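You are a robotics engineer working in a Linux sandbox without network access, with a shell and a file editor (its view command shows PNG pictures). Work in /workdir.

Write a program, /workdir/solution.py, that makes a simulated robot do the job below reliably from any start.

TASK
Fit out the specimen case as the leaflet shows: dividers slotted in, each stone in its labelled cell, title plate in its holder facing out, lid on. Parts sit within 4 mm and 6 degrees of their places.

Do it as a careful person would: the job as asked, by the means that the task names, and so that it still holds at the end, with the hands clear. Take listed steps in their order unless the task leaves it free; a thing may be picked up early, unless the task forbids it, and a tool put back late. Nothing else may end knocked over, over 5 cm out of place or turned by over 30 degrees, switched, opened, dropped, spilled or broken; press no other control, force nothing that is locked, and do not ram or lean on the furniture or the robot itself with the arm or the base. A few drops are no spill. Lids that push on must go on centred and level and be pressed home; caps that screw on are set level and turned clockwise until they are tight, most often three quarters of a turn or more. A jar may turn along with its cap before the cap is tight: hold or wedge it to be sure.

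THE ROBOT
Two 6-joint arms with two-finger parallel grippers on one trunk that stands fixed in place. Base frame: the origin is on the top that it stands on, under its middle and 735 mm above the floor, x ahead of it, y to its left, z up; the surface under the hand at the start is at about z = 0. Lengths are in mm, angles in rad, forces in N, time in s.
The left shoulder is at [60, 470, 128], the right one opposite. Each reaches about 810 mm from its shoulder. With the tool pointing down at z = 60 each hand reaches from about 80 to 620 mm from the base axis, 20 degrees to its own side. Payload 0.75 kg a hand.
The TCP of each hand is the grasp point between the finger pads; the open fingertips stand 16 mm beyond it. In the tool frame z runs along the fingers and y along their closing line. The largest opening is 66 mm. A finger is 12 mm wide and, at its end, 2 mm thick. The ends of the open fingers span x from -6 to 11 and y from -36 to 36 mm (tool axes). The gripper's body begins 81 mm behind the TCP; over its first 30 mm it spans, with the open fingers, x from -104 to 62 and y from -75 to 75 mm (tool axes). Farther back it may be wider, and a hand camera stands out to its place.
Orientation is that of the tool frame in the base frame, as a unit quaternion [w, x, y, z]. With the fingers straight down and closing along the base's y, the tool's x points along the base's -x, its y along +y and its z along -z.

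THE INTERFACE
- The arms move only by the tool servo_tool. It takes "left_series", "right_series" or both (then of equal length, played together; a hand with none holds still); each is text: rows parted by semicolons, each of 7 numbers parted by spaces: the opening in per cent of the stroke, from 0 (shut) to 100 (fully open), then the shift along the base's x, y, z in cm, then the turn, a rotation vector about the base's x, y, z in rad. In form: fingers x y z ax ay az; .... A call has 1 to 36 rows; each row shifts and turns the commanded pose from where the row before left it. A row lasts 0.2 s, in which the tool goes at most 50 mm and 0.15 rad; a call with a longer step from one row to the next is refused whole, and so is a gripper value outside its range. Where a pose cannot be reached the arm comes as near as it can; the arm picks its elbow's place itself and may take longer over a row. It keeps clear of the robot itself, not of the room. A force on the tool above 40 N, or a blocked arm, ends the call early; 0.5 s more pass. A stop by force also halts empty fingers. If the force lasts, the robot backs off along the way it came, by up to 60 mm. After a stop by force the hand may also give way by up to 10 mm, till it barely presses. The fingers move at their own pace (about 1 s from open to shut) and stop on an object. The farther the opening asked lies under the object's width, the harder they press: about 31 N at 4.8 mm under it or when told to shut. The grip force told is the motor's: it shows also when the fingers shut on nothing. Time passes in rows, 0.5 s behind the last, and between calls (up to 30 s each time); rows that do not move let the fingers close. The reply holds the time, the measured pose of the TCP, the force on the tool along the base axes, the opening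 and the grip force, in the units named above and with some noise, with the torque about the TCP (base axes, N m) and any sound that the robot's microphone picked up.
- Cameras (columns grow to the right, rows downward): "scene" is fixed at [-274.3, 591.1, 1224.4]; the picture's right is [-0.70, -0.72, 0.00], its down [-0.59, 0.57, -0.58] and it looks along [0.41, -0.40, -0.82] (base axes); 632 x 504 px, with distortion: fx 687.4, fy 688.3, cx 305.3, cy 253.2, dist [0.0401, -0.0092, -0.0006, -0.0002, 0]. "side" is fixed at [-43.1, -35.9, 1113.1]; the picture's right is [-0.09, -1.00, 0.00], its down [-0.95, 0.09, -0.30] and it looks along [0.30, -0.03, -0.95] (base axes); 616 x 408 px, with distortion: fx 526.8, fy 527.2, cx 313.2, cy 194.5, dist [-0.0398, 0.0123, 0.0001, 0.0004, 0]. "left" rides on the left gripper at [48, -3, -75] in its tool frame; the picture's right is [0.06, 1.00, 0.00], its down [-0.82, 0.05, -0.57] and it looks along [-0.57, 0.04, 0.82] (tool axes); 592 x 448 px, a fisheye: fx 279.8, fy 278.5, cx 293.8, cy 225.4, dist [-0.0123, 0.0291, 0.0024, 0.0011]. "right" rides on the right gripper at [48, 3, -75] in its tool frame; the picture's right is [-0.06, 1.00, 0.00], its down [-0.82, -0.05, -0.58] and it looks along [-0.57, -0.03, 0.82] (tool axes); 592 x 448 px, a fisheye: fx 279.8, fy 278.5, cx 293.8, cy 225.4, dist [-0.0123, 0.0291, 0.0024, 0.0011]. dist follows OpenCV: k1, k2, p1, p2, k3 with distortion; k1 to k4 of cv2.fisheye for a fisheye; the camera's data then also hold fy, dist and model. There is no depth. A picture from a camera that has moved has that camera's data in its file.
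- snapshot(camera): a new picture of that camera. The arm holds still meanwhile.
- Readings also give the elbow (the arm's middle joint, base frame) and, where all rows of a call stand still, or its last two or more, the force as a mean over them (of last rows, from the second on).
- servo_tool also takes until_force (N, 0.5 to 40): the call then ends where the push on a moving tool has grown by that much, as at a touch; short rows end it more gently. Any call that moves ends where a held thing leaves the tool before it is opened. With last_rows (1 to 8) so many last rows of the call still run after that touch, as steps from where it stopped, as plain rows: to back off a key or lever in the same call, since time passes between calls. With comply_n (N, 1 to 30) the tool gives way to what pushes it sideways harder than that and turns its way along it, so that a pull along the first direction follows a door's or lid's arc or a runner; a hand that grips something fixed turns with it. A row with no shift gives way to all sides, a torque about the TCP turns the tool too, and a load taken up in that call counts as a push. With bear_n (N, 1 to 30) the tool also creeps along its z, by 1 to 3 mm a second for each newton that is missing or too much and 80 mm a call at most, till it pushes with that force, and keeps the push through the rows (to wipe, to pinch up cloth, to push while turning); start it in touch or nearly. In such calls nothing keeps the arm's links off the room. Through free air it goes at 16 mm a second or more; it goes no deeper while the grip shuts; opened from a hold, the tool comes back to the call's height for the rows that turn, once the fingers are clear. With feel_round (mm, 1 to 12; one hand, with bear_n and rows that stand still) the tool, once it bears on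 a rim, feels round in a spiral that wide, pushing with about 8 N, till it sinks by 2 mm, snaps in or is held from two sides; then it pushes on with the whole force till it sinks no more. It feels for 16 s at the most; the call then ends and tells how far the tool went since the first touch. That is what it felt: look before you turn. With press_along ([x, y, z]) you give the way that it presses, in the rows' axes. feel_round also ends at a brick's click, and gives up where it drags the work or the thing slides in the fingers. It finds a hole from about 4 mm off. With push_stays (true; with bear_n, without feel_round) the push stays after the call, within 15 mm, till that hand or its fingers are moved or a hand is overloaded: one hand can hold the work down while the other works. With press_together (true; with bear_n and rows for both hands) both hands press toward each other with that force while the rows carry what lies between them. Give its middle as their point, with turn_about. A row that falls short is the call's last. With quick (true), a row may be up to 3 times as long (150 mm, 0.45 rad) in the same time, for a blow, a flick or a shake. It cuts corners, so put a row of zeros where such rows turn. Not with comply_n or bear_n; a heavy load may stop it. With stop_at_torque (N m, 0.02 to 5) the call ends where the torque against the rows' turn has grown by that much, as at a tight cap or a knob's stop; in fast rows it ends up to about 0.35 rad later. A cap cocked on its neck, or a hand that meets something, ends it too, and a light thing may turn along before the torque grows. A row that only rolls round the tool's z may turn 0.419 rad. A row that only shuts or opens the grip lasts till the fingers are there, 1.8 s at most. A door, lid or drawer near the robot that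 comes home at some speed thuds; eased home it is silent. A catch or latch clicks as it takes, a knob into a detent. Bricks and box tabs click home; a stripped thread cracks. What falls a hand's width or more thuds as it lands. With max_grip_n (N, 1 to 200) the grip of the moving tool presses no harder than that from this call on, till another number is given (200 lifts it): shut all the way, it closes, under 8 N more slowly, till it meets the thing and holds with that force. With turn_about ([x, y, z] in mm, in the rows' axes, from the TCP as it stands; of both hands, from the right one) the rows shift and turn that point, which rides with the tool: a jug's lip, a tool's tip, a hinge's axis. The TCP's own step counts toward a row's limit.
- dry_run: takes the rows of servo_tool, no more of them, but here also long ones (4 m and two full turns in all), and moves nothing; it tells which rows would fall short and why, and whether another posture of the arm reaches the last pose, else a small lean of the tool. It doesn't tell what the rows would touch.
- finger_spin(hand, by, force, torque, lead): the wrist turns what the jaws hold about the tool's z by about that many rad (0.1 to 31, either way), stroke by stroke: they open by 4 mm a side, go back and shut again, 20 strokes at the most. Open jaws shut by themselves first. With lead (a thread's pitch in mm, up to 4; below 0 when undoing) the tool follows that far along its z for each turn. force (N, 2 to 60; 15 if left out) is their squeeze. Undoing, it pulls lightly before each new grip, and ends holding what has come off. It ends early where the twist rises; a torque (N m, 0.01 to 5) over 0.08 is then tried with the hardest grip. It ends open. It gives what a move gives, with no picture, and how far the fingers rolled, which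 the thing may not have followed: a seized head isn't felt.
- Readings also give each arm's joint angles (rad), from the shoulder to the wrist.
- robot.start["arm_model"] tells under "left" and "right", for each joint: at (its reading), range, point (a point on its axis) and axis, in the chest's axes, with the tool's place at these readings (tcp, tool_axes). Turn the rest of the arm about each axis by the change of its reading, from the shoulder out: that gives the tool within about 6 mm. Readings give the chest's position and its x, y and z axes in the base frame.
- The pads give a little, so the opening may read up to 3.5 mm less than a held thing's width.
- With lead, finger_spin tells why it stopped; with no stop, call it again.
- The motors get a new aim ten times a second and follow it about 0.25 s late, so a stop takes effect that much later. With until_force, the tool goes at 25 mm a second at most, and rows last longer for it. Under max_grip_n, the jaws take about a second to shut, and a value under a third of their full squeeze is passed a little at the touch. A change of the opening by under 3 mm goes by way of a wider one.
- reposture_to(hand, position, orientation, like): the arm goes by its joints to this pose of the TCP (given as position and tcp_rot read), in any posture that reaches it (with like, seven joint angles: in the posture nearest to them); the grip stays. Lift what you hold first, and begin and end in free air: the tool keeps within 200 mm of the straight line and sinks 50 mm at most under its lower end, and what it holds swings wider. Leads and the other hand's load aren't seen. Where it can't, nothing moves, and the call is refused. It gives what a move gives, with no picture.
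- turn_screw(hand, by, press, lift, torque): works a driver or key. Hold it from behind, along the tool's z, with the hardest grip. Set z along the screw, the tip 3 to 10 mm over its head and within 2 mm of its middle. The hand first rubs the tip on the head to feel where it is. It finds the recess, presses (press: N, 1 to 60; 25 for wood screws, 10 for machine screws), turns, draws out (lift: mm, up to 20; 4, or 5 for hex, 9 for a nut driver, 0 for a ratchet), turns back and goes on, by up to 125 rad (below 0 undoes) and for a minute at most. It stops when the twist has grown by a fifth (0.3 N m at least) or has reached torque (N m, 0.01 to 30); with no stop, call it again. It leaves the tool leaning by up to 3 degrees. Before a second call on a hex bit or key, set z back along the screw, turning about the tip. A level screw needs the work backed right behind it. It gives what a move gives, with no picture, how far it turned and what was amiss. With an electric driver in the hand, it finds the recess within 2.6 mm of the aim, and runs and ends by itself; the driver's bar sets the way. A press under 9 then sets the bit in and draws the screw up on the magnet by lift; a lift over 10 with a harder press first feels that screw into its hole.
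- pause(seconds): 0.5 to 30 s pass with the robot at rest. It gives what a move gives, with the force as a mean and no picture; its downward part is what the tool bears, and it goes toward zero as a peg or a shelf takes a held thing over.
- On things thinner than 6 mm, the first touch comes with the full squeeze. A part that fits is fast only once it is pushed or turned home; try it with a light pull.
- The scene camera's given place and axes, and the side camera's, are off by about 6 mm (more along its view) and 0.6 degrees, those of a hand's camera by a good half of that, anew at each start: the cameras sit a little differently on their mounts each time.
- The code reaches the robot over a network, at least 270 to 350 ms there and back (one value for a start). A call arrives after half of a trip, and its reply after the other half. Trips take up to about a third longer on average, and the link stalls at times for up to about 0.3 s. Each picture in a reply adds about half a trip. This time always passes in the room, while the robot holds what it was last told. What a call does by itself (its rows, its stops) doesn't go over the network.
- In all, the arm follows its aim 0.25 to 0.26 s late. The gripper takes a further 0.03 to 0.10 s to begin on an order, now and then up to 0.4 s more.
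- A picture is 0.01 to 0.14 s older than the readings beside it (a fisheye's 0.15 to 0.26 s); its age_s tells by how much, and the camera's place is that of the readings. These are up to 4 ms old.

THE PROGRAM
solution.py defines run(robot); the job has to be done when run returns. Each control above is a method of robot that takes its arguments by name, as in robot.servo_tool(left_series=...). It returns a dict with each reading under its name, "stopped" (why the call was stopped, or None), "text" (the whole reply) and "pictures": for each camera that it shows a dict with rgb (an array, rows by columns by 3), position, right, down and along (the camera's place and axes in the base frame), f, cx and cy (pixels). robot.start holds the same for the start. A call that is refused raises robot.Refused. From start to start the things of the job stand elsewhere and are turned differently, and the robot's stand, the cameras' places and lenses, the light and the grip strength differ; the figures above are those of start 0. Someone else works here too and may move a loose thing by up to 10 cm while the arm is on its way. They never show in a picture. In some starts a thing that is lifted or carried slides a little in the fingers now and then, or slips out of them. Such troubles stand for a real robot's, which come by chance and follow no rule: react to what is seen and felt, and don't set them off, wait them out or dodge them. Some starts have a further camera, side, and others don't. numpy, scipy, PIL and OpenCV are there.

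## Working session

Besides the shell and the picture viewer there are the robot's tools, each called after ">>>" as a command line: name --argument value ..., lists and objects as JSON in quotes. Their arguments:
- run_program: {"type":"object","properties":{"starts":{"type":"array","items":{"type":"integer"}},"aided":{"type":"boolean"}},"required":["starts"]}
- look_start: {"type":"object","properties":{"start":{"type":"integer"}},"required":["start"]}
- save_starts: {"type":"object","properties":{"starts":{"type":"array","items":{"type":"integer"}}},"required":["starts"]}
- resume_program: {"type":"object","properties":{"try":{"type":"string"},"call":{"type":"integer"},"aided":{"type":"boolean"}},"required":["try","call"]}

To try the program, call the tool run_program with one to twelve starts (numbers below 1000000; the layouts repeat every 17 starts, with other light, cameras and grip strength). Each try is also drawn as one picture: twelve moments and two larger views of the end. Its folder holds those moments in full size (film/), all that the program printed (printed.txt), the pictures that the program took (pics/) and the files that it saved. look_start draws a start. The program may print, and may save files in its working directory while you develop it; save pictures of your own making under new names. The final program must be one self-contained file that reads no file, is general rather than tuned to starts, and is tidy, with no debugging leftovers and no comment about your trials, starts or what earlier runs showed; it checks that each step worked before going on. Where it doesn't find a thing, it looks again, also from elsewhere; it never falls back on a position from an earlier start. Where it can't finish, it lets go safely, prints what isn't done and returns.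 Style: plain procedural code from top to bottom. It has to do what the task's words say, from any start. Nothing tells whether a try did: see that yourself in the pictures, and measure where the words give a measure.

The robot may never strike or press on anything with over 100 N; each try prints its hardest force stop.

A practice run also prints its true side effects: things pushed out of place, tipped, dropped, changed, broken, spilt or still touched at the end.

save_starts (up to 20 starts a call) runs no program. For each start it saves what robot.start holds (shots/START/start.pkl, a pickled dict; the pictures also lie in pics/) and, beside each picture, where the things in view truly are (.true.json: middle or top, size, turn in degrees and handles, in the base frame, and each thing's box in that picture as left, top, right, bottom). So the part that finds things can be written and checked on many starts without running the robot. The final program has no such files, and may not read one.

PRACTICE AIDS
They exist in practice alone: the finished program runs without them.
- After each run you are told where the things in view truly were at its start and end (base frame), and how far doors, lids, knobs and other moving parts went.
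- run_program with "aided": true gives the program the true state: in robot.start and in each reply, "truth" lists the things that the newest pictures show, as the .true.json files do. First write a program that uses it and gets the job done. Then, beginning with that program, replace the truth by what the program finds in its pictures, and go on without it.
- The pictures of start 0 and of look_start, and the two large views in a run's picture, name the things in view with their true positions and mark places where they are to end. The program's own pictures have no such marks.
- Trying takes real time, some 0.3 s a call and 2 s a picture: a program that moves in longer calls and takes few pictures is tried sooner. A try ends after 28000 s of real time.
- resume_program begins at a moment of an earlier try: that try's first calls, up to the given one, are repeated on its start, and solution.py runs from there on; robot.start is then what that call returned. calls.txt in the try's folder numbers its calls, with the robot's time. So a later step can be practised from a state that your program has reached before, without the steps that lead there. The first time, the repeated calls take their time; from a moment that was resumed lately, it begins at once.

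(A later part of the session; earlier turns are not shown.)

```bash
cd /workdir; cat parts/45_shapes.py parts/50_fit.py; cat dev/a6.py dev/a7.py
```

```text
# --------------------------------------------------------------------------
# The shapes of the job's things
# --------------------------------------------------------------------------

def edges(*corners, closed=False, piece=12, ink=False):
    """Pieces (middle, half vector, printed or not) of the line through some corners."""
    corners = np.array(corners, float)
    pieces = []
    for start, end in zip(corners, np.roll(corners, -1, axis=0) if closed else corners[1:]):
        count = max(1, round(length(end - start) / piece))
        pieces += [np.r_[start + (end - start) * (index + 0.5) / count,
                         (end - start) * 0.42 / count, ink] for index in range(count)]
    return np.array(pieces)


def rectangle(half_x, half_y, z, **options):
    return edges((half_x, half_y, z), (-half_x, half_y, z), (-half_x, -half_y, z),
                 (half_x, -half_y, z), closed=True, **options)


def circle(x, y, z, radius, count=14, **options):
    angles = np.arange(count) * 2 * np.pi / count
    radius /= np.cos(np.pi / count) ** 0.7
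    return edges(*np.c_[x + radius * np.cos(angles), y + radius * np.sin(angles), 0 * angles + z],
                 closed=True, piece=99, **options)


def make_shape(boxes, *edge_lists, screens=None):
    """A shape: boxes to keep off, boxes that block the view, and edges that show in pictures."""
    boxes = np.reshape(boxes, (-1, 6))
    return {'boxes': boxes, 'screens': boxes if screens is None else np.reshape(screens, (-1, 6)),
            'edges': np.vstack([np.zeros((0, 7)), *edge_lists])}


# The outline of the open fingers as a hand's camera sees it, in the tool frame.
FINGERS = make_shape([(0, 0, -200, 1, 1, 1)], *[line for s in (-1, 1) for line in (
    edges((6.7, 33 * s, 16), (0.2, 33 * s, 16), piece=2.2),
    edges((-1.9, 33 * s, 14), (-6.5, 33 * s, -14), piece=6),
    edges((8.9, 35 * s, 14), (13.2, 45 * s, -8), piece=5))])

# The case's frame lies on the middle of its card, x away from the plate holder.
CARD_HEIGHT, LINER_HEIGHT, RIM_HEIGHT, PITCH = 19.4, 33.6, 41.6, 62.0
CELLS = grid((PITCH, 0, -PITCH), np.array([1.5, 0.5, -0.5, -1.5]) * PITCH, [0])
RING_OFFSET, RING_RADIUS = -3.1, 18.6
# How much each cell's ring darkens the card in red, green and blue.
RING_INKS = np.array([(6, 8, 4), (3, 4, 9), (7, 4, 6), (1, 1, 1), (3, 6.5, 7), (4, 6, 7),
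                      (7, 6, 3), (0, 0.5, 9), (1, 1, 1), (1, 9, 4), (1, 1, 1), (1, 5, 9)])
CASE_WALLS = [wall for s in (-1, 1) for wall in (
    box((96 * s, 102 * s), (-133, 133), (-10, RIM_HEIGHT)),
    box((-102, 102), (127 * s, 133 * s), (-10, RIM_HEIGHT)),
    box((91 * s, 96 * s), (-127, 127), (0, LINER_HEIGHT)),
    box((-96, 96), (122 * s, 127 * s), (0, LINER_HEIGHT)))]
HOLDER_POSTS = [post for s in (-1, 1) for post in (
    box((-109.3, -107.3), (29.5 * s, 39.5 * s), (-8, 17.5)),
    box((-109.3, -102), (36.3 * s, 39.5 * s), (-8, 17.5)))]
RINGS = make_shape(CASE_WALLS, *[circle(*cell, RING_RADIUS, ink=True) for cell in CELLS])
CASE = make_shape(
    [*CASE_WALLS, box((-96, 96), (-127, 127), (-10, 0)),
     box((-109.3, -102), (-39.5, 39.5), (-8, 17.5))],
    *[circle(*cell + (RING_OFFSET, 0, 0), RING_RADIUS, ink=True) for cell in CELLS],
    rectangle(102, 133, RIM_HEIGHT), rectangle(91, 122, LINER_HEIGHT),
    rectangle(91, 122, 0, piece=24), rectangle(102, 133, -10, piece=24),
    screens=CASE_WALLS + HOLDER_POSTS)

# The lid's frame lies on the middle of its top.
LID_BARS = [bar for s in (-1, 1) for bar in (box((83.7 * s, 95.5 * s), (-126.3, 126.3), (-8, 0)),
                                             box((-95.5, 95.5), (114.3 * s, 126.3 * s), (-8, 0)))]
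KNOB = box((-7, 7), (-7, 7), (0, 21.5))
LID = make_shape([box((-95.5, 95.5), (-126.3, 126.3), (-8, 0)), KNOB],
                 rectangle(95.5, 126.3, 0), rectangle(83.7, 114.3, 0),
                 rectangle(95.5, 126.3, -8, piece=24), circle(0, 0, 21.5, 9.2, count=12),
                 screens=LID_BARS)


def slab(half_length, half_width, half_height, notches=(), notched_edge=1):
    """A strip that stands along x round its middle, notched from its upper or lower edge."""
    x, z = half_length, half_height
    lines = [edges((end, -half_width, level), (end, half_width, level))
             for end in (-x, x) for level in (-z, z)]
    for y in (-half_width, half_width):
        outline = [(x, y, -z), (-x, y, -z), (-x, y, z)]
        for place in notches:
            left, right = place - 2.2, place + 2.2
            outline += [(left, y, z), (left, y, 0), (right, y, 0), (right, y, z)]
        corners = np.array(outline + [(x, y, z)]) * (1, 1, notched_edge)
        lines.append(edges(*corners, closed=True, piece=10))
    return make_shape([(0, 0, 0, x, half_width, z)], *lines)


LONG_DIVIDER = slab(126.5, 2, 13, (-PITCH, 0, PITCH))
SHORT_DIVIDER = slab(95.5, 2, 13, (-PITCH / 2, PITCH / 2), -1)
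PLATE = slab(35, 1.5, 15.5)

MAT_BORDER = [bar for s in (-1, 1) for bar in (
    box((151.7 * s, 159.5 * s), (-440, 440), (-MAT_TOP, 0)),
    box((-159.5, 159.5), (428 * s, 440 * s), (-MAT_TOP, 0)))]
MAT = make_shape([box((-159.5, 159.5), (-440, 440), (-MAT_TOP, 0))],
                 rectangle(159.5, 440, 0, piece=24), rectangle(151.7, 428, 0, piece=24),
                 screens=MAT_BORDER)
# The shelf beyond the mat's far right corner, in the frame of the mat.
SHELF = make_shape([box((294, 420), (-462, -900), (-MAT_TOP, 135))])
# The leaflet's frame lies on the middle of its lower edge; it leans back along x.
LEAFLET = make_shape(
    [box((0.46 * z, 190), (-213, 213), (z, z + 20)) for z in range(0, 280, 20)],
    edges((129, 210.7, 276), (0, 210.7, 1), (0, -210.7, 1), (129, -210.7, 276), piece=16),
    screens=[box((0.47 * z + 24, 150), (-205, 205), (z, z + 40)) for z in range(0, 240, 40)])


# --------------------------------------------------------------------------
# Fitting a thing's edges to pictures
# --------------------------------------------------------------------------

def trace(shot, shape, pose, spread, skip):
    """Search across each visible edge piece of a shape for edges in the picture.

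    Gives, for each piece, the offsets (pixels) and weights of the edges found, and how a
    small change of the pose, in units of spread, moves the piece across itself.
    """
    camera = camera_pose(shot)
    to_camera, eye = inverse(camera) @ pose, camera[:3, 3]
    pieces = shape['edges']
    spots = pieces[:, None, :3] + np.linspace(-1, 1, 7)[:, None] * pieces[:, None, 3:6]
    pixels = project(shot, apply(to_camera, spots))
    tangent = pixels[:, -1] - pixels[:, 0]
    seen = sample(open_view(shot), pixels, cv2.INTER_NEAREST).all(axis=1) & (length(tangent) > 2)
    for end in (0, -1):
        seen[seen] = ~(hidden(eye, apply(pose, spots[seen, end]), skip)
                       | behind(apply(inverse(pose), eye), spots[seen, end], shape['screens'], 0.3))
    if not seen.any():
        return None
    pieces, pixels, tangent = pieces[seen], pixels[seen], tangent[seen]
    normal = tangent[:, ::-1] * [1, -1] / length(tangent)[:, None]
    moved = [project(shot, apply(to_camera @ to_pose(nudge), pieces[:, :3]))
             for nudge in np.diag(spread) / 100]
    rates = ((np.array(moved) - pixels[:, 3]) * normal).sum(axis=2).T * 100

    reach = int(np.clip(2.5 * np.percentile(length(rates), 90), 3, 45)) + 4
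    offsets = np.arange(-reach, reach + 0.1, 0.5)
    band = pixels[:, :, None] + normal[:, None, None] * offsets[:, None]
    band = band.reshape(-1, len(offsets), 2)
    colours = sample(shot['rgb'].astype(np.float32), band, cv2.INTER_CUBIC)
    colours = colours.reshape(len(pieces), 7, -1, 3).mean(axis=1)
    smooth = cv2.GaussianBlur(colours, (7, 1), 1.1)
    level = cv2.blur(colours.mean(axis=2), (17, 1)) + 12
    step = length(np.roll(smooth, 1, axis=1) - np.roll(smooth, -1, axis=1))
    before, after = np.roll(smooth, 5, axis=1), np.roll(smooth, -5, axis=1)
    line = np.maximum(length(before + after - 2 * smooth) - length(before - after), 0) / 2
    ink = pieces[:, 6:] > 0
    strength = np.where(ink, length(before + after - 2 * smooth), step) / level
    low, high = np.roll(strength, 1, axis=1), np.roll(strength, -1, axis=1)
    peak = (strength > low) & (strength >= high) & (np.abs(offsets) < reach - 2.5)
    peak &= sample(open_view(shot), band[3::7], cv2.INTER_NEAREST) > 0
    place = offsets + 0.25 * (low - high) / np.minimum(low + high - 2 * strength, -1e-6)
    contrast = np.where(ink, line / level, strength) * peak
    best = np.argsort(-contrast, axis=1)[:, :8]
    contrast = np.take_along_axis(contrast, best, axis=1)
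    return {'points': pieces[:, :3], 'pixels': pixels[:, 3], 'normal': normal, 'rates': rates,
            'offsets': np.take_along_axis(place * peak, best, axis=1),
            'weights': contrast ** 2 / (contrast ** 2 + 0.06 ** 2)}


def agreement(offsets, weights, predicted, blur):
    """How well each piece lies on a picture edge, and that edge's offset."""
    match = weights * np.exp(-0.5 * np.minimum((offsets - predicted[..., None]) / blur, 9) ** 2)
    nearest = match.argmax(axis=-1)[..., None]
    return (np.take_along_axis(match, nearest, axis=-1)[..., 0],
            np.take_along_axis(np.broadcast_to(offsets, match.shape), nearest, axis=-1)[..., 0])


def best_change(rates, offsets, weights, done, tries):
    """The change of pose, in units of its spread, that lays the most pieces on edges."""
    guesses = np.zeros((1, 6))
    if tries:
        places = np.arange(-50, 50.1, 0.5)
        table = agreement(offsets[:, None], weights[:, None], places, 1.5)[0]
        table -= cv2.blur(table, (41, 1))
        random = np.random.default_rng(0)
        for scatter in (1.0, 0.3):
            guesses = np.repeat(guesses, tries // len(guesses), axis=0)
            guesses = guesses + scatter * random.normal(size=guesses.shape)
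            columns = np.clip(np.rint(guesses @ rates.T * 2).astype(int) + 100, 0, 200)
            score = table[np.arange(len(rates)), columns].sum(axis=1)
            guesses = guesses[np.argsort(-score)[:16]]
        guesses = np.vstack([guesses, np.zeros(6)])
    for blur in (2, 1.5, 1.2, 1, 0.8, 0.8, 0.8) if tries else (1, 0.8, 0.7, 0.6, 0.6):
        match, target = agreement(offsets, weights, guesses @ rates.T, blur)
        normal = np.einsum('gn,ni,nj->gij', match / blur ** 2, rates, rates) + np.eye(6)
        pull = (match * target / blur ** 2) @ rates - done
        guesses = np.linalg.solve(normal, pull[..., None])[..., 0]
    score = agreement(offsets, weights, guesses @ rates.T, 0.8)[0].sum(axis=1)
    return guesses[np.argmax(score - 0.5 * length(guesses + done) ** 2)]


def fit(shape, pose, shots, spread, skip=(), tries=2400):
    """Lay a shape on the pictures, starting from a pose that is off by about spread.

    The spread is in the shape's axes (3 in mm, 3 in degrees). Gives the pose and a quality
    (0 to 1) that is high if the pictures confirm many edges, in every part of the shape.
    """
    spread = np.r_[spread[:3], np.radians(spread[3:])] + 1e-4
    done = np.zeros(6)
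    for scale, tries in ((1, tries), (0.3, tries // 4), (0.05, 0)):
        traces = [found for shot in shots
                  if (found := trace(shot, shape, pose, spread * scale, skip))]
        if not traces:
            return pose, 0.0
        points, rates, offsets, weights = (np.vstack([found[key] for found in traces])
                                           for key in ('points', 'rates', 'offsets', 'weights'))
        scale = scale if tries else 1
        rates = rates if tries else rates / 0.05
        change = best_change(rates, offsets, weights, done * scale, tries)
        pose = pose @ to_pose(change * scale * spread)
        done += change * scale
    match = agreement(offsets, weights, rates @ change, 0.9)[0]
    part = (3 * points[:, 0] / (np.abs(shape['edges'][:, 0]).max() + 0.1) + 3).astype(int)
    shares = (np.bincount(part, match) + 6 * match.mean()) / (np.bincount(part) + 6)
    return pose, (2 * match.mean() + shares.min()) / 3 * match.sum() / (match.sum() + 3)


from a1 import *
import lib
lib.print=lambda *a,**k:None
SIDES=((11.5,0),(5.75,10),(-5.75,10),(-11.5,0))
CRYSTAL=make_shape([(-7,0,0,14.5,5.75,10)],*[edges((-21.5,y,z),(7,y,z),(21.5,0,0),piece=5) for y,z in SIDES],edges(*[(-21.5,y,z) for y,z in SIDES],piece=4))
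def fit_crystal(pose,sh):
    return max((fit(CRYSTAL,pose@way@shift(x),[sh],(3,1.5,.3,.1,.1,6),['quartz crystal'],tries=800) for way in (np.eye(4),HALF_TURN) for x in (0,5)),key=lambda f:f[1])
ims=[]
for d in runs(23,19):
    L=load(d);S=L['shots']
    for i,(s,st) in enumerate(S[:-1]):
        h=s['hand'];name=st['arms'][h]['held']
        if name!='quartz crystal' or S[i+1][1]['arms'][h]['held']: continue
        for j in (i-1,i+1):
            restore(S[j][1]);sh=getshot(L,j);t=tru(L,sh['call'],name)
            try:
                if j==i-1: confirm(name,sh)
                else: sight_seat(name,sh);sh=aligned(sh)
            except Trouble: continue
            p0=things[name]['pose'];qs=[fit(CRYSTAL,p0@w,[sh],(3,1.5,.3,.1,.1,6),[name],tries=800)[1] for w in (np.eye(4),HALF_TURN)]
            p,q=fit_crystal(p0,sh)
            msg='%s q %.2f'%(d[-3:],q)+str(np.round(qs,2))+str(rel(p0,p)[[0,1,5]].round())
            if t and j==i+1:
                tc=tru(L,sh['call'],'specimen case');C=shift(*tc['centre'][:2],19.4)@turn('z',np.radians(tc['yaw']+90))@shift(3.1)
                msg+=' err '+str(apply(inverse(inverse(things['case']['pose'])@p),apply(inverse(C),np.array(t['centre'])))[:2].round(1))
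            print(msg)
            im=draw(sh,[(CRYSTAL,p,(255,0,255))],2);c=np.int32(project(sh,apply(inverse(camera_pose(sh)),p[None,:3,3]))[0]*2)
            ims.append(cv2.copyMakeBorder(im,100,100,100,100,0)[c[1]:c[1]+200,c[0]:c[0]+200])
u.save('a',u.grid(ims[:54],9))
from a4 import *
def cut(n,sh,p,inner=6,outer=7,lw=90,it=3,ell=False):
    F=shift(*p)
    P=plan_points(F,(64,64),.5);r=length(P-p)
    view=cv2.GaussianBlur(tones(sh,F,(64,64),.5)[0],(0,0),1.0)
    lab=np.uint8((128+(view-view[r<8].mean(0))*(220,180,lw)).clip(0,255))
    L_,W_,_=STONES[n][0]
    mask=np.select([r<W_/2-inner,r<W_/2,r<L_/2+outer],[cv2.GC_FGD,cv2.GC_PR_FGD,cv2.GC_PR_BGD],cv2.GC_BGD).astype(np.uint8)
    cv2.setRNGSeed(0);cv2.grabCut(lab,mask,None,None,None,it,cv2.GC_INIT_WITH_MASK)
    fg=cv2.morphologyEx(mask&1,cv2.MORPH_OPEN,cv2.getStructuringElement(cv2.MORPH_ELLIPSE,(7,7)))
    return P[fg>0]
def centre(pts,how):
    q=np.float32(pts[:,:2]);c={'circle':cv2.minEnclosingCircle(q)[0],'mean':q.mean(0),'rect':cv2.minAreaRect(q)[0]}
    return np.r_[np.mean([c[k] for k in how.split('+')],0),pts[0,2]]
def ev(tag,**k):
    E={}
    for r in data:
        n=r['name']
        if r['true'] is None or n=='quartz crystal': continue
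        restore(r['st']);sh=dict(r['shot']);p,_=m_col(n,sh);pts=cut(n,sh,p,**k)
        for how in ('circle','mean','rect','circle+mean','rect+mean'):
            E.setdefault(how,[]).append(r['true'][:2]-apply(inverse(things['case']['pose']),centre(pts,how))[:2])
        E.setdefault('col',[]).append(r['true'][:2]-apply(inverse(things['case']['pose']),p)[:2])
    print(tag,k,{h:(round(float(np.sqrt((np.array(e)**2).mean())),2),round(float(length(np.array(e)).max()),1)) for h,e in E.items()})
if __name__=='__main__':
    ev('');ev('',lw=40);ev('',lw=20);ev('',lw=40,inner=3,outer=5);ev('',lw=40,it=1)
```

```bash
cd /workdir; cat parts/20_arms.py parts/30_room.py; cat dev/a1.py dev/a4.py dev/x7.py
```

```text
# --------------------------------------------------------------------------
# The arms
# --------------------------------------------------------------------------

HANDS = ('left', 'right')
OTHER = {'left': 'right', 'right': 'left'}
SIDE = {'left': 1, 'right': -1}
SHOULDER = {hand: shift(60, 470 * SIDE[hand], 128) for hand in HANDS}
UPPER_ARM, UPPER_LEAN = np.hypot(60, 300), np.arctan2(60, 300)
FOREARM, WRIST_TO_TCP, FULL_OPENING = 300.0, 199.7, 66.0
JOINT_LOW = np.array([-2.9, -1.6, 0.48, -1.9, 0.35, -2.92])
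JOINT_HIGH = np.array([2.9, 1.15, 2.9, 1.9, 2.08, 2.92])
POINTING_DOWN = np.diag([-1.0, 1, -1, 1])
CAMERA_MOUNT = {'left': to_pose([48, -3, -74.8, -0.4905, -0.4614, 1.4593]),
                'right': to_pose([48, 3, -74.0, -0.4694, -0.4977, 1.5742])}
# Usual size of an arm's errors: six joint zeros, its stand, its camera's mount.
ERROR_SIZE = np.repeat([0.02, 0.05, 3, 0.005, 4, 0.005], 3)

arms = {}       # for each hand: joints, opening, errors, held thing
things = {}     # for each thing that has been found: pose, shape
doubted = set()  # the things that are no longer where they were seen
rests = []      # pose and boxes of the blocks between which the strips stand at first
set_down = set()  # the things that have been left on the table on the way to their places
failed_grasps = []  # the poses of the TCP at which a grasp has failed
session = {}    # the robot


def free_hands():
    return [hand for hand in HANDS if not arms[hand]['held']]


def nearest_hand(point):
    return min(free_hands(), key=lambda hand: length(SHOULDER[hand][:3, 3] - point))


def links(hand, joints):
    """Poses of the elbow and of the TCP for these joint angles."""
    q = np.moveaxis(np.asarray(joints), -1, 0)
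    elbow = (SHOULDER[hand] @ turn('z', q[0]) @ turn('y', q[1]) @ shift(60, 0, 300)
             @ turn('y', q[2] - np.pi / 2))
    tool = (elbow @ shift(FOREARM) @ turn('x', q[3]) @ turn('y', q[4]) @ turn('x', q[5])
            @ turn('y', np.pi / 2) @ shift(z=WRIST_TO_TCP))
    return elbow, tool


def solve_joints(hand, tool):
    """Joint angles for a pose of the TCP; the arm is stretched out where it is too far."""
    wrist = tool[..., :3, 3] - tool[..., :3, 2] * WRIST_TO_TCP - SHOULDER[hand][:3, 3]
    x, y, z = np.moveaxis(wrist, -1, 0)
    cosine = (length(wrist) ** 2 - UPPER_ARM ** 2 - FOREARM ** 2) / (2 * UPPER_ARM * FOREARM)
    bend = np.arccos(np.clip(cosine, -1, 1))
    swing = np.arctan2(y, x)
    lean = (np.arctan2(np.hypot(x, y), z) - UPPER_LEAN
            - np.arctan2(FOREARM * np.sin(bend), UPPER_ARM + FOREARM * np.cos(bend)))
    elbow = bend + UPPER_LEAN
    left = turn('y', np.pi / 2 - lean - elbow) @ turn('z', -swing) @ tool @ turn('y', -np.pi / 2)
    return np.stack([swing, lean, elbow, np.arctan2(left[..., 1, 0], -left[..., 2, 0]),
                     np.arccos(np.clip(left[..., 0, 0], -1, 1)),
                     np.arctan2(left[..., 0, 1], left[..., 0, 2])], axis=-1)


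def tool_pose(hand, joints=None, errors=None):
    """Where the TCP truly is when the joints read like this (as now, if not given)."""
    joints = arms[hand]['joints'] if joints is None else joints
    errors = arms[hand]['errors'] if errors is None else errors
    return to_pose(errors[6:12]) @ links(hand, joints + errors[:6])[1]


def joints_for(hand, tool):
    """The joint readings at which the TCP truly has this pose."""
    errors = arms[hand]['errors']
    return solve_joints(hand, inverse(to_pose(errors[6:12])) @ tool) - errors[:6]


def joint_margin(joints):
    return np.minimum(joints - JOINT_LOW, JOINT_HIGH - joints).min(axis=-1)


def motor_aim(hand, joints, push):
    """The pose to command so that the soft joints come to these angles.

    Each joint sags under the arm's weight and trails by its friction; push (-1 to 1)
    is the share of that friction which the motor is to take up, and which way.
    """
    elbow, tool = links(hand, joints + np.r_[np.zeros((1, 6)), np.eye(6) * 1e-4])
    energy = (0.52 * elbow[:, 2, 3] + 0.6 * (elbow @ [150, 0, 0, 1])[:, 2]
              + 0.9 * (tool @ [-15, 0, -105, 1])[:, 2])
    torque = (energy[0] - energy[1:]) * 98.1
    sag = torque * [0, 2.85, 2.4, 12, 12, 0]
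    friction = np.array([4.8, 3.5 + 1.15 * abs(torque[1]), 8, 2.6, 1.5, 5.8])
    return links(hand, joints + (friction * push - sag) / 1000)[1]


def take_readings(reply):
    """Enter the joints and openings of a reply; a held thing goes along with its hand."""
    for hand in HANDS:
        w, x, y, z = reply[hand + '_tcp_rot']
        tool = to_pose(np.r_[reply[hand + '_position'],
                             Rotation.from_quat([x, y, z, w]).as_rotvec()])
        arms[hand].update(joints=solve_joints(hand, tool), width=reply[hand + '_gripper_width'])
        if arms[hand]['held']:
            things[arms[hand]['held']]['pose'] = tool_pose(hand) @ arms[hand]['in_hand']


def check_grips():
    """Notice a thing that has slipped out: the fingers have then closed further."""
    for arm in arms.values():
        if arm['held'] and arm['width'] < 0.4 * arm['grip']:
            name, arm['held'] = arm['held'], None
            doubted.add(name)
            raise Trouble(f'the {name} has slipped out of the fingers')


def servo(hand, steps):
    """Send rows of shifts and turns (mm, rad). Tells why the arm was stopped, if it was."""
    percent = np.clip(100 * arms[hand]['opening'] / FULL_OPENING, 0, 100)
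    rows = []
    for step in steps:
        parts = 1 + int(max(length(step[:3]) / 49, length(step[3:]) / 0.148))
        values = percent, *step[:3] / 10 / parts, *step[3:] / parts
        rows += [' '.join(f'{value:.5f}' for value in values)] * parts
    for first in range(0, len(rows), 36):
        series = {hand + '_series': '; '.join(rows[first:first + 36])}
        try:
            reply = session['robot'].servo_tool(**series)
        except session['robot'].Refused as refusal:
            raise Trouble(f'a move of the {hand} arm was refused') from refusal
        take_readings(reply)
        if reply['stopped'] or len(steps) > 4:
            arms[hand]['aimed'] = arms[hand]['joints']
        check_grips()
        if reply['stopped']:
            return reply['stopped']
    return None


def follow(hand, path, boost=1.0):
    """Run through a list of joint angles, one a row, and ease off the motors at its end."""
    arm = arms[hand]
    aims = [motor_aim(hand, arm['aimed'], 0)]
    for before, joints in zip([arm['joints'], *path], path):
        aims.append(motor_aim(hand, joints, boost * np.clip((joints - before) / 0.002, -1, 1)))
    aims += [aims[-1], aims[-1], motor_aim(hand, path[-1], 0)]
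    stopped = servo(hand, [gap(a, b) for a, b in zip(aims, aims[1:])])
    # A small miss is partly chance, so only half of it is put down to the aim.
    miss = gap(tool_pose(hand), tool_pose(hand, path[-1]))
    by_chance = not stopped and length(miss[:3]) < 3.5
    arm['aimed'] = (arm['joints'] + path[-1]) / 2 if by_chance else arm['joints']
    return stopped


def paced(hand, path, step):
    """Rows along a dense path of joint angles, with a gentle start and end."""
    tools = links(hand, path)[1]
    strides = np.maximum(length(np.diff(tools[:, :3, 3], axis=0)) / step,
                         length(np.diff(tools[:, :3, :3], axis=0).reshape(-1, 9)) / 0.16)
    progress = np.r_[0, np.cumsum(strides + 1e-9)]
    speeds = np.minimum(1, 0.45 * np.arange(1, np.ceil(progress[-1] / 2) + 2))
    marks = np.cumsum(np.r_[speeds, speeds[::-1]])
    marks *= progress[-1] / marks[-1]
    return np.stack([np.interp(marks, progress, angles) for angles in path.T], axis=1)


def straight_path(hand, start, end):
    """A dense path of joint angles along which the TCP goes straight from pose to pose."""
    way = gap(start, end)
    tools = []
    for share in np.linspace(0, 1, 3 + int(length(way[:3]) / 8 + length(way[3:]) / 0.05)):
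        tools.append(to_pose(way * share) @ shift(*-start[:3, 3]) @ start)
        tools[-1][:3, 3] += start[:3, 3]
    return joints_for(hand, np.array(tools))


def slide(hand, goal, step=20):
    """Move the TCP in a straight line. Tells why the arm was stopped, if it was."""
    path = straight_path(hand, tool_pose(hand), goal)
    if joint_margin(path).min() < -0.1:
        raise Trouble(f'the {hand} arm cannot reach that far')
    return follow(hand, paced(hand, path, step))


def settle(hand, goal, within=0.7, lever=60):
    """Correct what the joints' friction has left, until the TCP is that near its goal."""
    for _ in range(3):
        miss = gap(tool_pose(hand), goal)
        if max(length(miss[:3]), length(miss[3:]) * lever) < within:
            return
        if length(miss[:3]) > 8 or length(miss[3:]) > 0.05:
            slide(hand, goal)
        else:
            follow(hand, [joints_for(hand, goal)], boost=0.7)


def set_opening(hand, opening):
    arms[hand]['opening'] = min(opening, FULL_OPENING)
    servo(hand, np.zeros((4, 6)))


# --------------------------------------------------------------------------
# Keeping clear of things
# --------------------------------------------------------------------------

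MAT_TOP = 9.0
LOOSE_TOP, HOVER = 50.0, 74.0    # no way leads lower than the one; hands wait at the other
BODY_BALLS = np.array(
    [(0, y, -104, 30) for y in (-50, 0, 50)] + [(50, 0, -88, 18), (0, 0, -150, 46)]
    + [(x, y, -120, 34) for x in (-35, -75) for y in (-20, 20)] + [(0, 0, -205, 58)], float)
# The mast between the arms, and its round foot.
FIXTURES = np.array([box((-30, 30), (-30, 30), (0, 1100)), box((-34, 34), (-34, 34), (0, 120))]
                    + [(0, 0, 29, 54 * np.cos(angle), 54 * np.sin(angle), 29)
                       for angle in np.radians(range(10, 90, 10))])
STANDS = {hand: [(68, 470 * SIDE[hand], 11, x, y, 11) for x, y in ((100, 42), (72, 72), (42, 100))]
          for hand in HANDS}
BASE_RADIUS, BASE_TOP = 108.0, 84.0     # the robot keeps each hand this far off its own arm's base


def finger_points(opening, side):
    """Corners of one finger's outline at several heights, in the tool frame."""
    return np.array([(x, side * (opening / 2 + y), 16 - up)
                     for up in (0, 6, 12, 18, 24, 30, 36, 44, 52, 61, 74)
                     for x in (-1.5 - 0.42 * up, 4, 9 + 0.2 * up if up < 60 else 31)
                     for y in (0.11 * up, 0.5 + 0.47 * up)])


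def hand_balls(opening, load=None):
    """Balls (x, y, z, radius in the tool frame) that cover the hand and what it holds."""
    points = [finger_points(opening, side) for side in (-1, 1)]
    points = np.vstack(points + ([] if load is None else [load]))
    carriages = [(0, side * (opening / 2 + 14), -68, 28) for side in (-1, 1)]
    return np.vstack([np.c_[points, np.zeros(len(points))], carriages, BODY_BALLS])


def carried_points(name, in_hand):
    """Points all over a thing's boxes, in the frame of the hand that holds it."""
    return apply(in_hand, np.vstack([
        grid(*[np.linspace(m - h, m + h, 2 + int(h / 12)) for m, h in zip(part[:3], part[3:])])
        for part in things[name]['shape']['boxes']]))


def arm_balls(hand, joints, balls):
    """Middles (pose, ball, xyz) and radii of the balls that cover an arm."""
    errors = arms[hand]['errors']
    elbow, tool = to_pose(errors[6:12]) @ np.array(links(hand, np.atleast_2d(joints) + errors[:6]))
    in_hand = balls[:, :3] @ tool[:, :3, :3].transpose(0, 2, 1) + tool[:, None, :3, 3]
    along = np.linspace(0, 1, 6)[:, None]
    joint = elbow[:, None, :3, 3]
    forearm = joint + along * FOREARM * elbow[:, None, :3, 0]
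    upper = joint + 0.8 * along * (SHOULDER[hand][:3, 3] - joint)
    return np.concatenate([in_hand, forearm, upper], axis=1), np.r_[balls[:, 3], [50] * 12]


def present_balls(hand):
    """The balls of a hand with its present opening and load."""
    arm = arms[hand]
    load = carried_points(arm['held'], arm['in_hand']) if arm['held'] else None
    return hand_balls(max(arm['width'], arm['opening']), load)


def distance_from(beyond):
    """The distance from a body, given how far points lie beyond its faces along each axis."""
    return np.sqrt((np.maximum(beyond, 0) ** 2).sum(axis=0)) + np.minimum(beyond.max(axis=0), 0)


def base_gap(hand, joints, balls):
    """For each row of joint angles, how near the hand comes to its own arm's base."""
    tool = links(hand, np.atleast_2d(joints))[1]
    x, y, z = (tool[:, :3, :3] @ balls[:, :3].T + tool[:, :3, 3:]).transpose(1, 0, 2)
    aside = np.sqrt((x - SHOULDER[hand][0, 3]) ** 2 + (y - SHOULDER[hand][1, 3]) ** 2)
    return (distance_from(np.array([aside - BASE_RADIUS, z - BASE_TOP])) - balls[:, 3]).min(axis=1)


def clearance(hand, joints, balls=None, ignore=(), floor=LOOSE_TOP, other_arm=True):
    """For each row of joint angles, how near the arm comes to anything (60 mm at most)."""
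    balls = present_balls(hand) if balls is None else balls
    middles, radii = arm_balls(hand, joints, balls)
    room = np.minimum((middles[..., 2] - radii).min(axis=1) - floor, base_gap(hand, joints, balls))
    room = np.minimum(room, arm_gap(hand, middles, radii) if other_arm else 60).clip(max=60)
    points = np.float32(middles.reshape(-1, 3).T.copy())
    obstacles = [(np.eye(4), FIXTURES), (np.eye(4), STANDS[hand]), *rests]
    obstacles += [(thing['pose'], thing['shape']['boxes']) for name, thing in things.items()
                  if name not in (*ignore, *doubted, arms[hand]['held'])]
    for pose, boxes in obstacles:
        back, boxes = np.float32(inverse(pose)), np.float32(boxes).T.copy()
        local = back[:3, :3] @ points + back[:3, 3:]
        low, high = (boxes[:3] - boxes[3:]).min(axis=1), (boxes[:3] + boxes[3:]).max(axis=1)
        beyond = np.maximum(low[:, None] - local, local - high[:, None]).max(axis=0)
        near = np.flatnonzero(beyond.reshape(len(room), -1) - radii < room[:, None])
        local = local.take(near, axis=1)[:, None]
        away = distance_from(np.abs(local - boxes[:3, :, None]) - boxes[3:, :, None])
        np.minimum.at(room, near // len(radii), away.min(axis=0) - radii[near % len(radii)])
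    return room


def arm_gap(hand, middles, radii):
    """For each pose, the distance of an arm's balls from the other arm as that stands now."""
    other = OTHER[hand]
    theirs, sizes = arm_balls(other, arms[other]['joints'], hand_balls(arms[other]['width']))
    return ball_distance(middles, radii, theirs[0], sizes)


def ball_distance(middles, radii, others, other_radii):
    """For each pose, the least distance of its balls from a set of other balls."""
    keep, keep_other = thinned(radii), thinned(other_radii)
    apart = length(middles[:, keep, None] - others[keep_other])
    return (apart - np.maximum(radii[keep, None], 4) - np.maximum(other_radii[keep_other], 4)
            ).min(axis=(1, 2))


def thinned(radii):
    """Selects all true balls, and every fifth of those that are mere points."""
    return (radii > 0) | (np.arange(len(radii)) % 5 == 0)


def rest_joints(hand):
    return joints_for(hand, shift(260, 400 * SIDE[hand], 230) @ POINTING_DOWN)


def free_path(hand, goal):
    """A dense path of joint angles to the goal that keeps off everything known, or None."""
    start = arms[hand]['joints']

    def raised(joints, up, least=0.0):
        tool = tool_pose(hand, joints)
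        for back in np.linspace(least, 0.4, 9):
            inward = (SHOULDER[hand][:2, 3] - tool[:2, 3]) * back
            higher = joints_for(hand, shift(*inward, up) @ tool)
            if joint_margin(higher) > 0:
                return higher
        return joints

    routes = [[]]
    for via in ([], [rest_joints(hand)]):
        for up, back in ((13, 0), (22, 0), (40, 0), (10, 0.25), (90, 0), (60, 0.25), (150, 0),
                         (120, 0.25)):
            first, last = raised(start, up, back), raised(goal, up, back)
            routes += [[*via, last], [first, *via], [first, *via, last]]
    ends = clearance(hand, [start, goal]) - 2
    for route in routes if ends[1] > 2 else ():
        corners = [start, *route, goal]
        path = np.vstack([np.linspace(a, b, 2 + int(np.abs(b - a) @ [40, 40, 30, 15, 15, 10]))
                          for a, b in zip(corners, corners[1:])])
        places = links(hand, path)[1][:, :3, 3]
        wanted = np.minimum(ends[0] + length(places - places[0]) / 5,
                            ends[1] + length(places - places[-1]) / 5)
        if (clearance(hand, path) > np.minimum(wanted, 22)).all():
            return path
    return None


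def travel(hand, goal):
    """Take the arm through free air to these joint angles; the other arm makes room."""
    other = OTHER[hand]
    path = free_path(hand, goal)
    crowded = path is None or arm_gap(hand, *arm_balls(hand, goal, present_balls(hand)))[0] < 50
    if crowded and not arms[other]['held']:
        aside = free_path(other, rest_joints(other))
        if aside is not None:
            follow(other, paced(other, aside, 40))
            path = free_path(hand, goal)
    if path is None:
        raise Trouble(f'the {hand} arm has no free way')
    if follow(hand, paced(hand, path, 24 if arms[hand]['held'] else 40)):
        raise Trouble(f'the {hand} arm was stopped on its way')


def rest(hand):
    if np.abs(arms[hand]['joints'] - rest_joints(hand)).max() > 0.1:
        travel(hand, rest_joints(hand))


def hover_pose(hand, tool):
    """The tool pose above this one at which the hand and its load clear the case and the base."""
    balls = present_balls(hand)
    tool = shift(z=max(HOVER - (apply(tool, balls[:, :3])[:, 2] - balls[:, 3]).min(), 0)) @ tool
    outward = tool[:2, 3] - SHOULDER[hand][:2, 3]
    missing = max(35 - base_gap(hand, joints_for(hand, tool), balls)[0], 0)
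    return shift(*outward / length(outward) * missing) @ tool


def rise(hand):
    """Lift a hand out from among the things on the table."""
    goal = hover_pose(hand, tool_pose(hand))
    if goal[2, 3] > tool_pose(hand)[2, 3] + 5 and slide(hand, goal, step=14):
        raise Trouble(f'the {hand} hand was stopped on its way up')


from rl import *
TN={'amethyst':'amethyst cluster','pyrite':'pyrite cube','malachite':'malachite pebble','quartz crystal':'quartz crystal','jasper':'jasper pebble','ammonite':'fossil ammonite','sodalite':'sodalite stone','sulphur':'sulphur lump','obsidian':'obsidian stone','rose quartz':'rose quartz'}
def tru(L,call,name):
    for t in L['calls'][call-1][2].get('truth') or []:
        if t['name']==name: return t
if __name__=='__main__':
  L=load(rundir(23,213));r=L['calls'][300][2];print([k for k in r]);
  s,st=L['shots'][80];print(L['calls'][s['call']-1][2]['truth'])
  print([ (c[0],len(c[2].get('truth') or [])) for c in L['calls'][300:320]])
from a1 import *
import sys,lib,builtins
lib.print=lambda *a,**k:None
data=[r for k in sys.argv[1:] for r in pickle.load(open('a3_%s.pkl'%k,'rb'))]
def m_col(n,sh):
    o=outline_in_case(n,sh);note_stone(n,o);return things[n]['pose'][:3,3],None
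def m_trace(n,sh):
    p,_=m_col(n,sh);o=stone_outline(sh,p)
    return (o['middle'] if o else p),None
def m_cut(n,sh):
    p,_=m_col(n,sh);F=shift(*p)@turn('z',heading(things['case']['pose']))
    im,valid=plan_view(sh,F,(64,64),.5);P=plan_points(F,(64,64),.5);r=length(P-p)
    view=cv2.GaussianBlur(tones(sh,F,(64,64),.5)[0],(0,0),1.0)
    lab=np.uint8((128+(view-view[r<8].mean(0))*(220,180,90)).clip(0,255))
    L_,W_,_=STONES[n][0]
    mask=np.select([r<W_/2-6,r<W_/2,r<L_/2+7],[cv2.GC_FGD,cv2.GC_PR_FGD,cv2.GC_PR_BGD],cv2.GC_BGD).astype(np.uint8)
    cv2.setRNGSeed(0);cv2.grabCut(lab,mask,None,None,None,3,cv2.GC_INIT_WITH_MASK)
    fg=cv2.morphologyEx(mask&1,cv2.MORPH_OPEN,np.ones((5,5)))
    _,lb=cv2.connectedComponents(fg);fg=lb==lb[64,64]
    c=cv2.minEnclosingCircle(np.float32(P[fg][:,:2]))[0]
    return np.r_[c,p[2]],P[fg]
def evaluate(m,show=False):
    E={};cols={}
    for r in data:
        restore(r['st']);n=r['name'];sh=dict(r['shot'])
        p,pts=m(n,sh);q=apply(inverse(things['case']['pose']),p)[:2]
        if r['true'] is not None: E.setdefault(n,[]).append(turn('z',-r['true'][2])[:2,:2]@(r['true'][:2]-q))
        if show:
            cell=CELLS[list(STONES).index(n)];F=in_case(shift(*cell+(0,0,STONES[n][0][2]/2)))
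            im=np.uint8(255*(plan_view(sh,F,(64,64),.4)[0]/255).clip(0,1)**.6);px=lambda w:np.int32((apply(inverse(F),w)[...,:2]+32)/.4)
            if pts is not None: cv2.polylines(im,[cv2.convexHull(px(pts))],True,(0,255,0))
            cv2.drawMarker(im,px(p).tolist(),(255,0,255),1,7)
            if r['true'] is not None: cv2.drawMarker(im,px(apply(things['case']['pose'],np.r_[r['true'][:2],0])).tolist(),(0,255,255),0,9)
            cols.setdefault(r['tag'],{})[n]=im
    print(m.__name__,'rms',np.sqrt((np.vstack(list(E.values()))**2).mean()).round(2))
    for n,e in E.items(): e=np.array(e);print('  %-15s'%n,e.mean(0).round(1),e.std(0).round(1),length(e).max().round(1))
    if show: u.save('a',u.grid([c.get(n,np.zeros((160,160,3),np.uint8)) for c in list(cols.values())[:8] for n in STONES],12))
if __name__=='__main__':
    evaluate(m_trace);evaluate(m_cut,True)
def beside_mast(name, r, b, rel):
    hand, _ = pick_up(name)
    hold = inverse(arms[hand]['in_hand'])
    poses = np.array([shift(r*np.cos(s*b), r*np.sin(s*b), half_size(name)[2] + up) @ turn('z', s*b + t*rel + k*np.pi)
                      for s in (SIDE[hand],) for t in (1, -1) for k in (0, 1) for up in (1, 5)])
    cost = awkwardness(hand, poses @ hold, arms[hand]['grip'] + 10, name)
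    print('beside mast', name, hand, cost.round(), poses[cost.argmin()][:3, 3].round())
    if not np.isfinite(cost.min()):
        return set_aside(hand)
    pose = poses[cost.argmin()]
    hover(hand, pose @ hold)
    carry(hand, pose, within=1.6)
    print('miss', gap(pose, things[name]['pose']).round(1))
    let_go(hand, 8)
    things[name]['pose'] = drop_of(name) @ things[name]['pose']
    rise(hand)
    doubted.add(name)


def run(robot):
    begin(robot)
    explore()
    for name in DIVIDERS:
        put_in_place(name)
    rng = np.random.default_rng(int(abs(robot.start['left_position'][1]) * 100))
    for name in STONES:
        if name in ('quartz crystal', 'ammonite') and rng.random() < 0.5 and is_known(name):
            try:
                beside_mast(name, rng.uniform(70, 76), rng.uniform(0.1, 1.6), rng.uniform(0, 0.9))
            except Trouble as t:
                print('test', t)
        put_in_place(name)
    for hand in HANDS: rest(hand)
```

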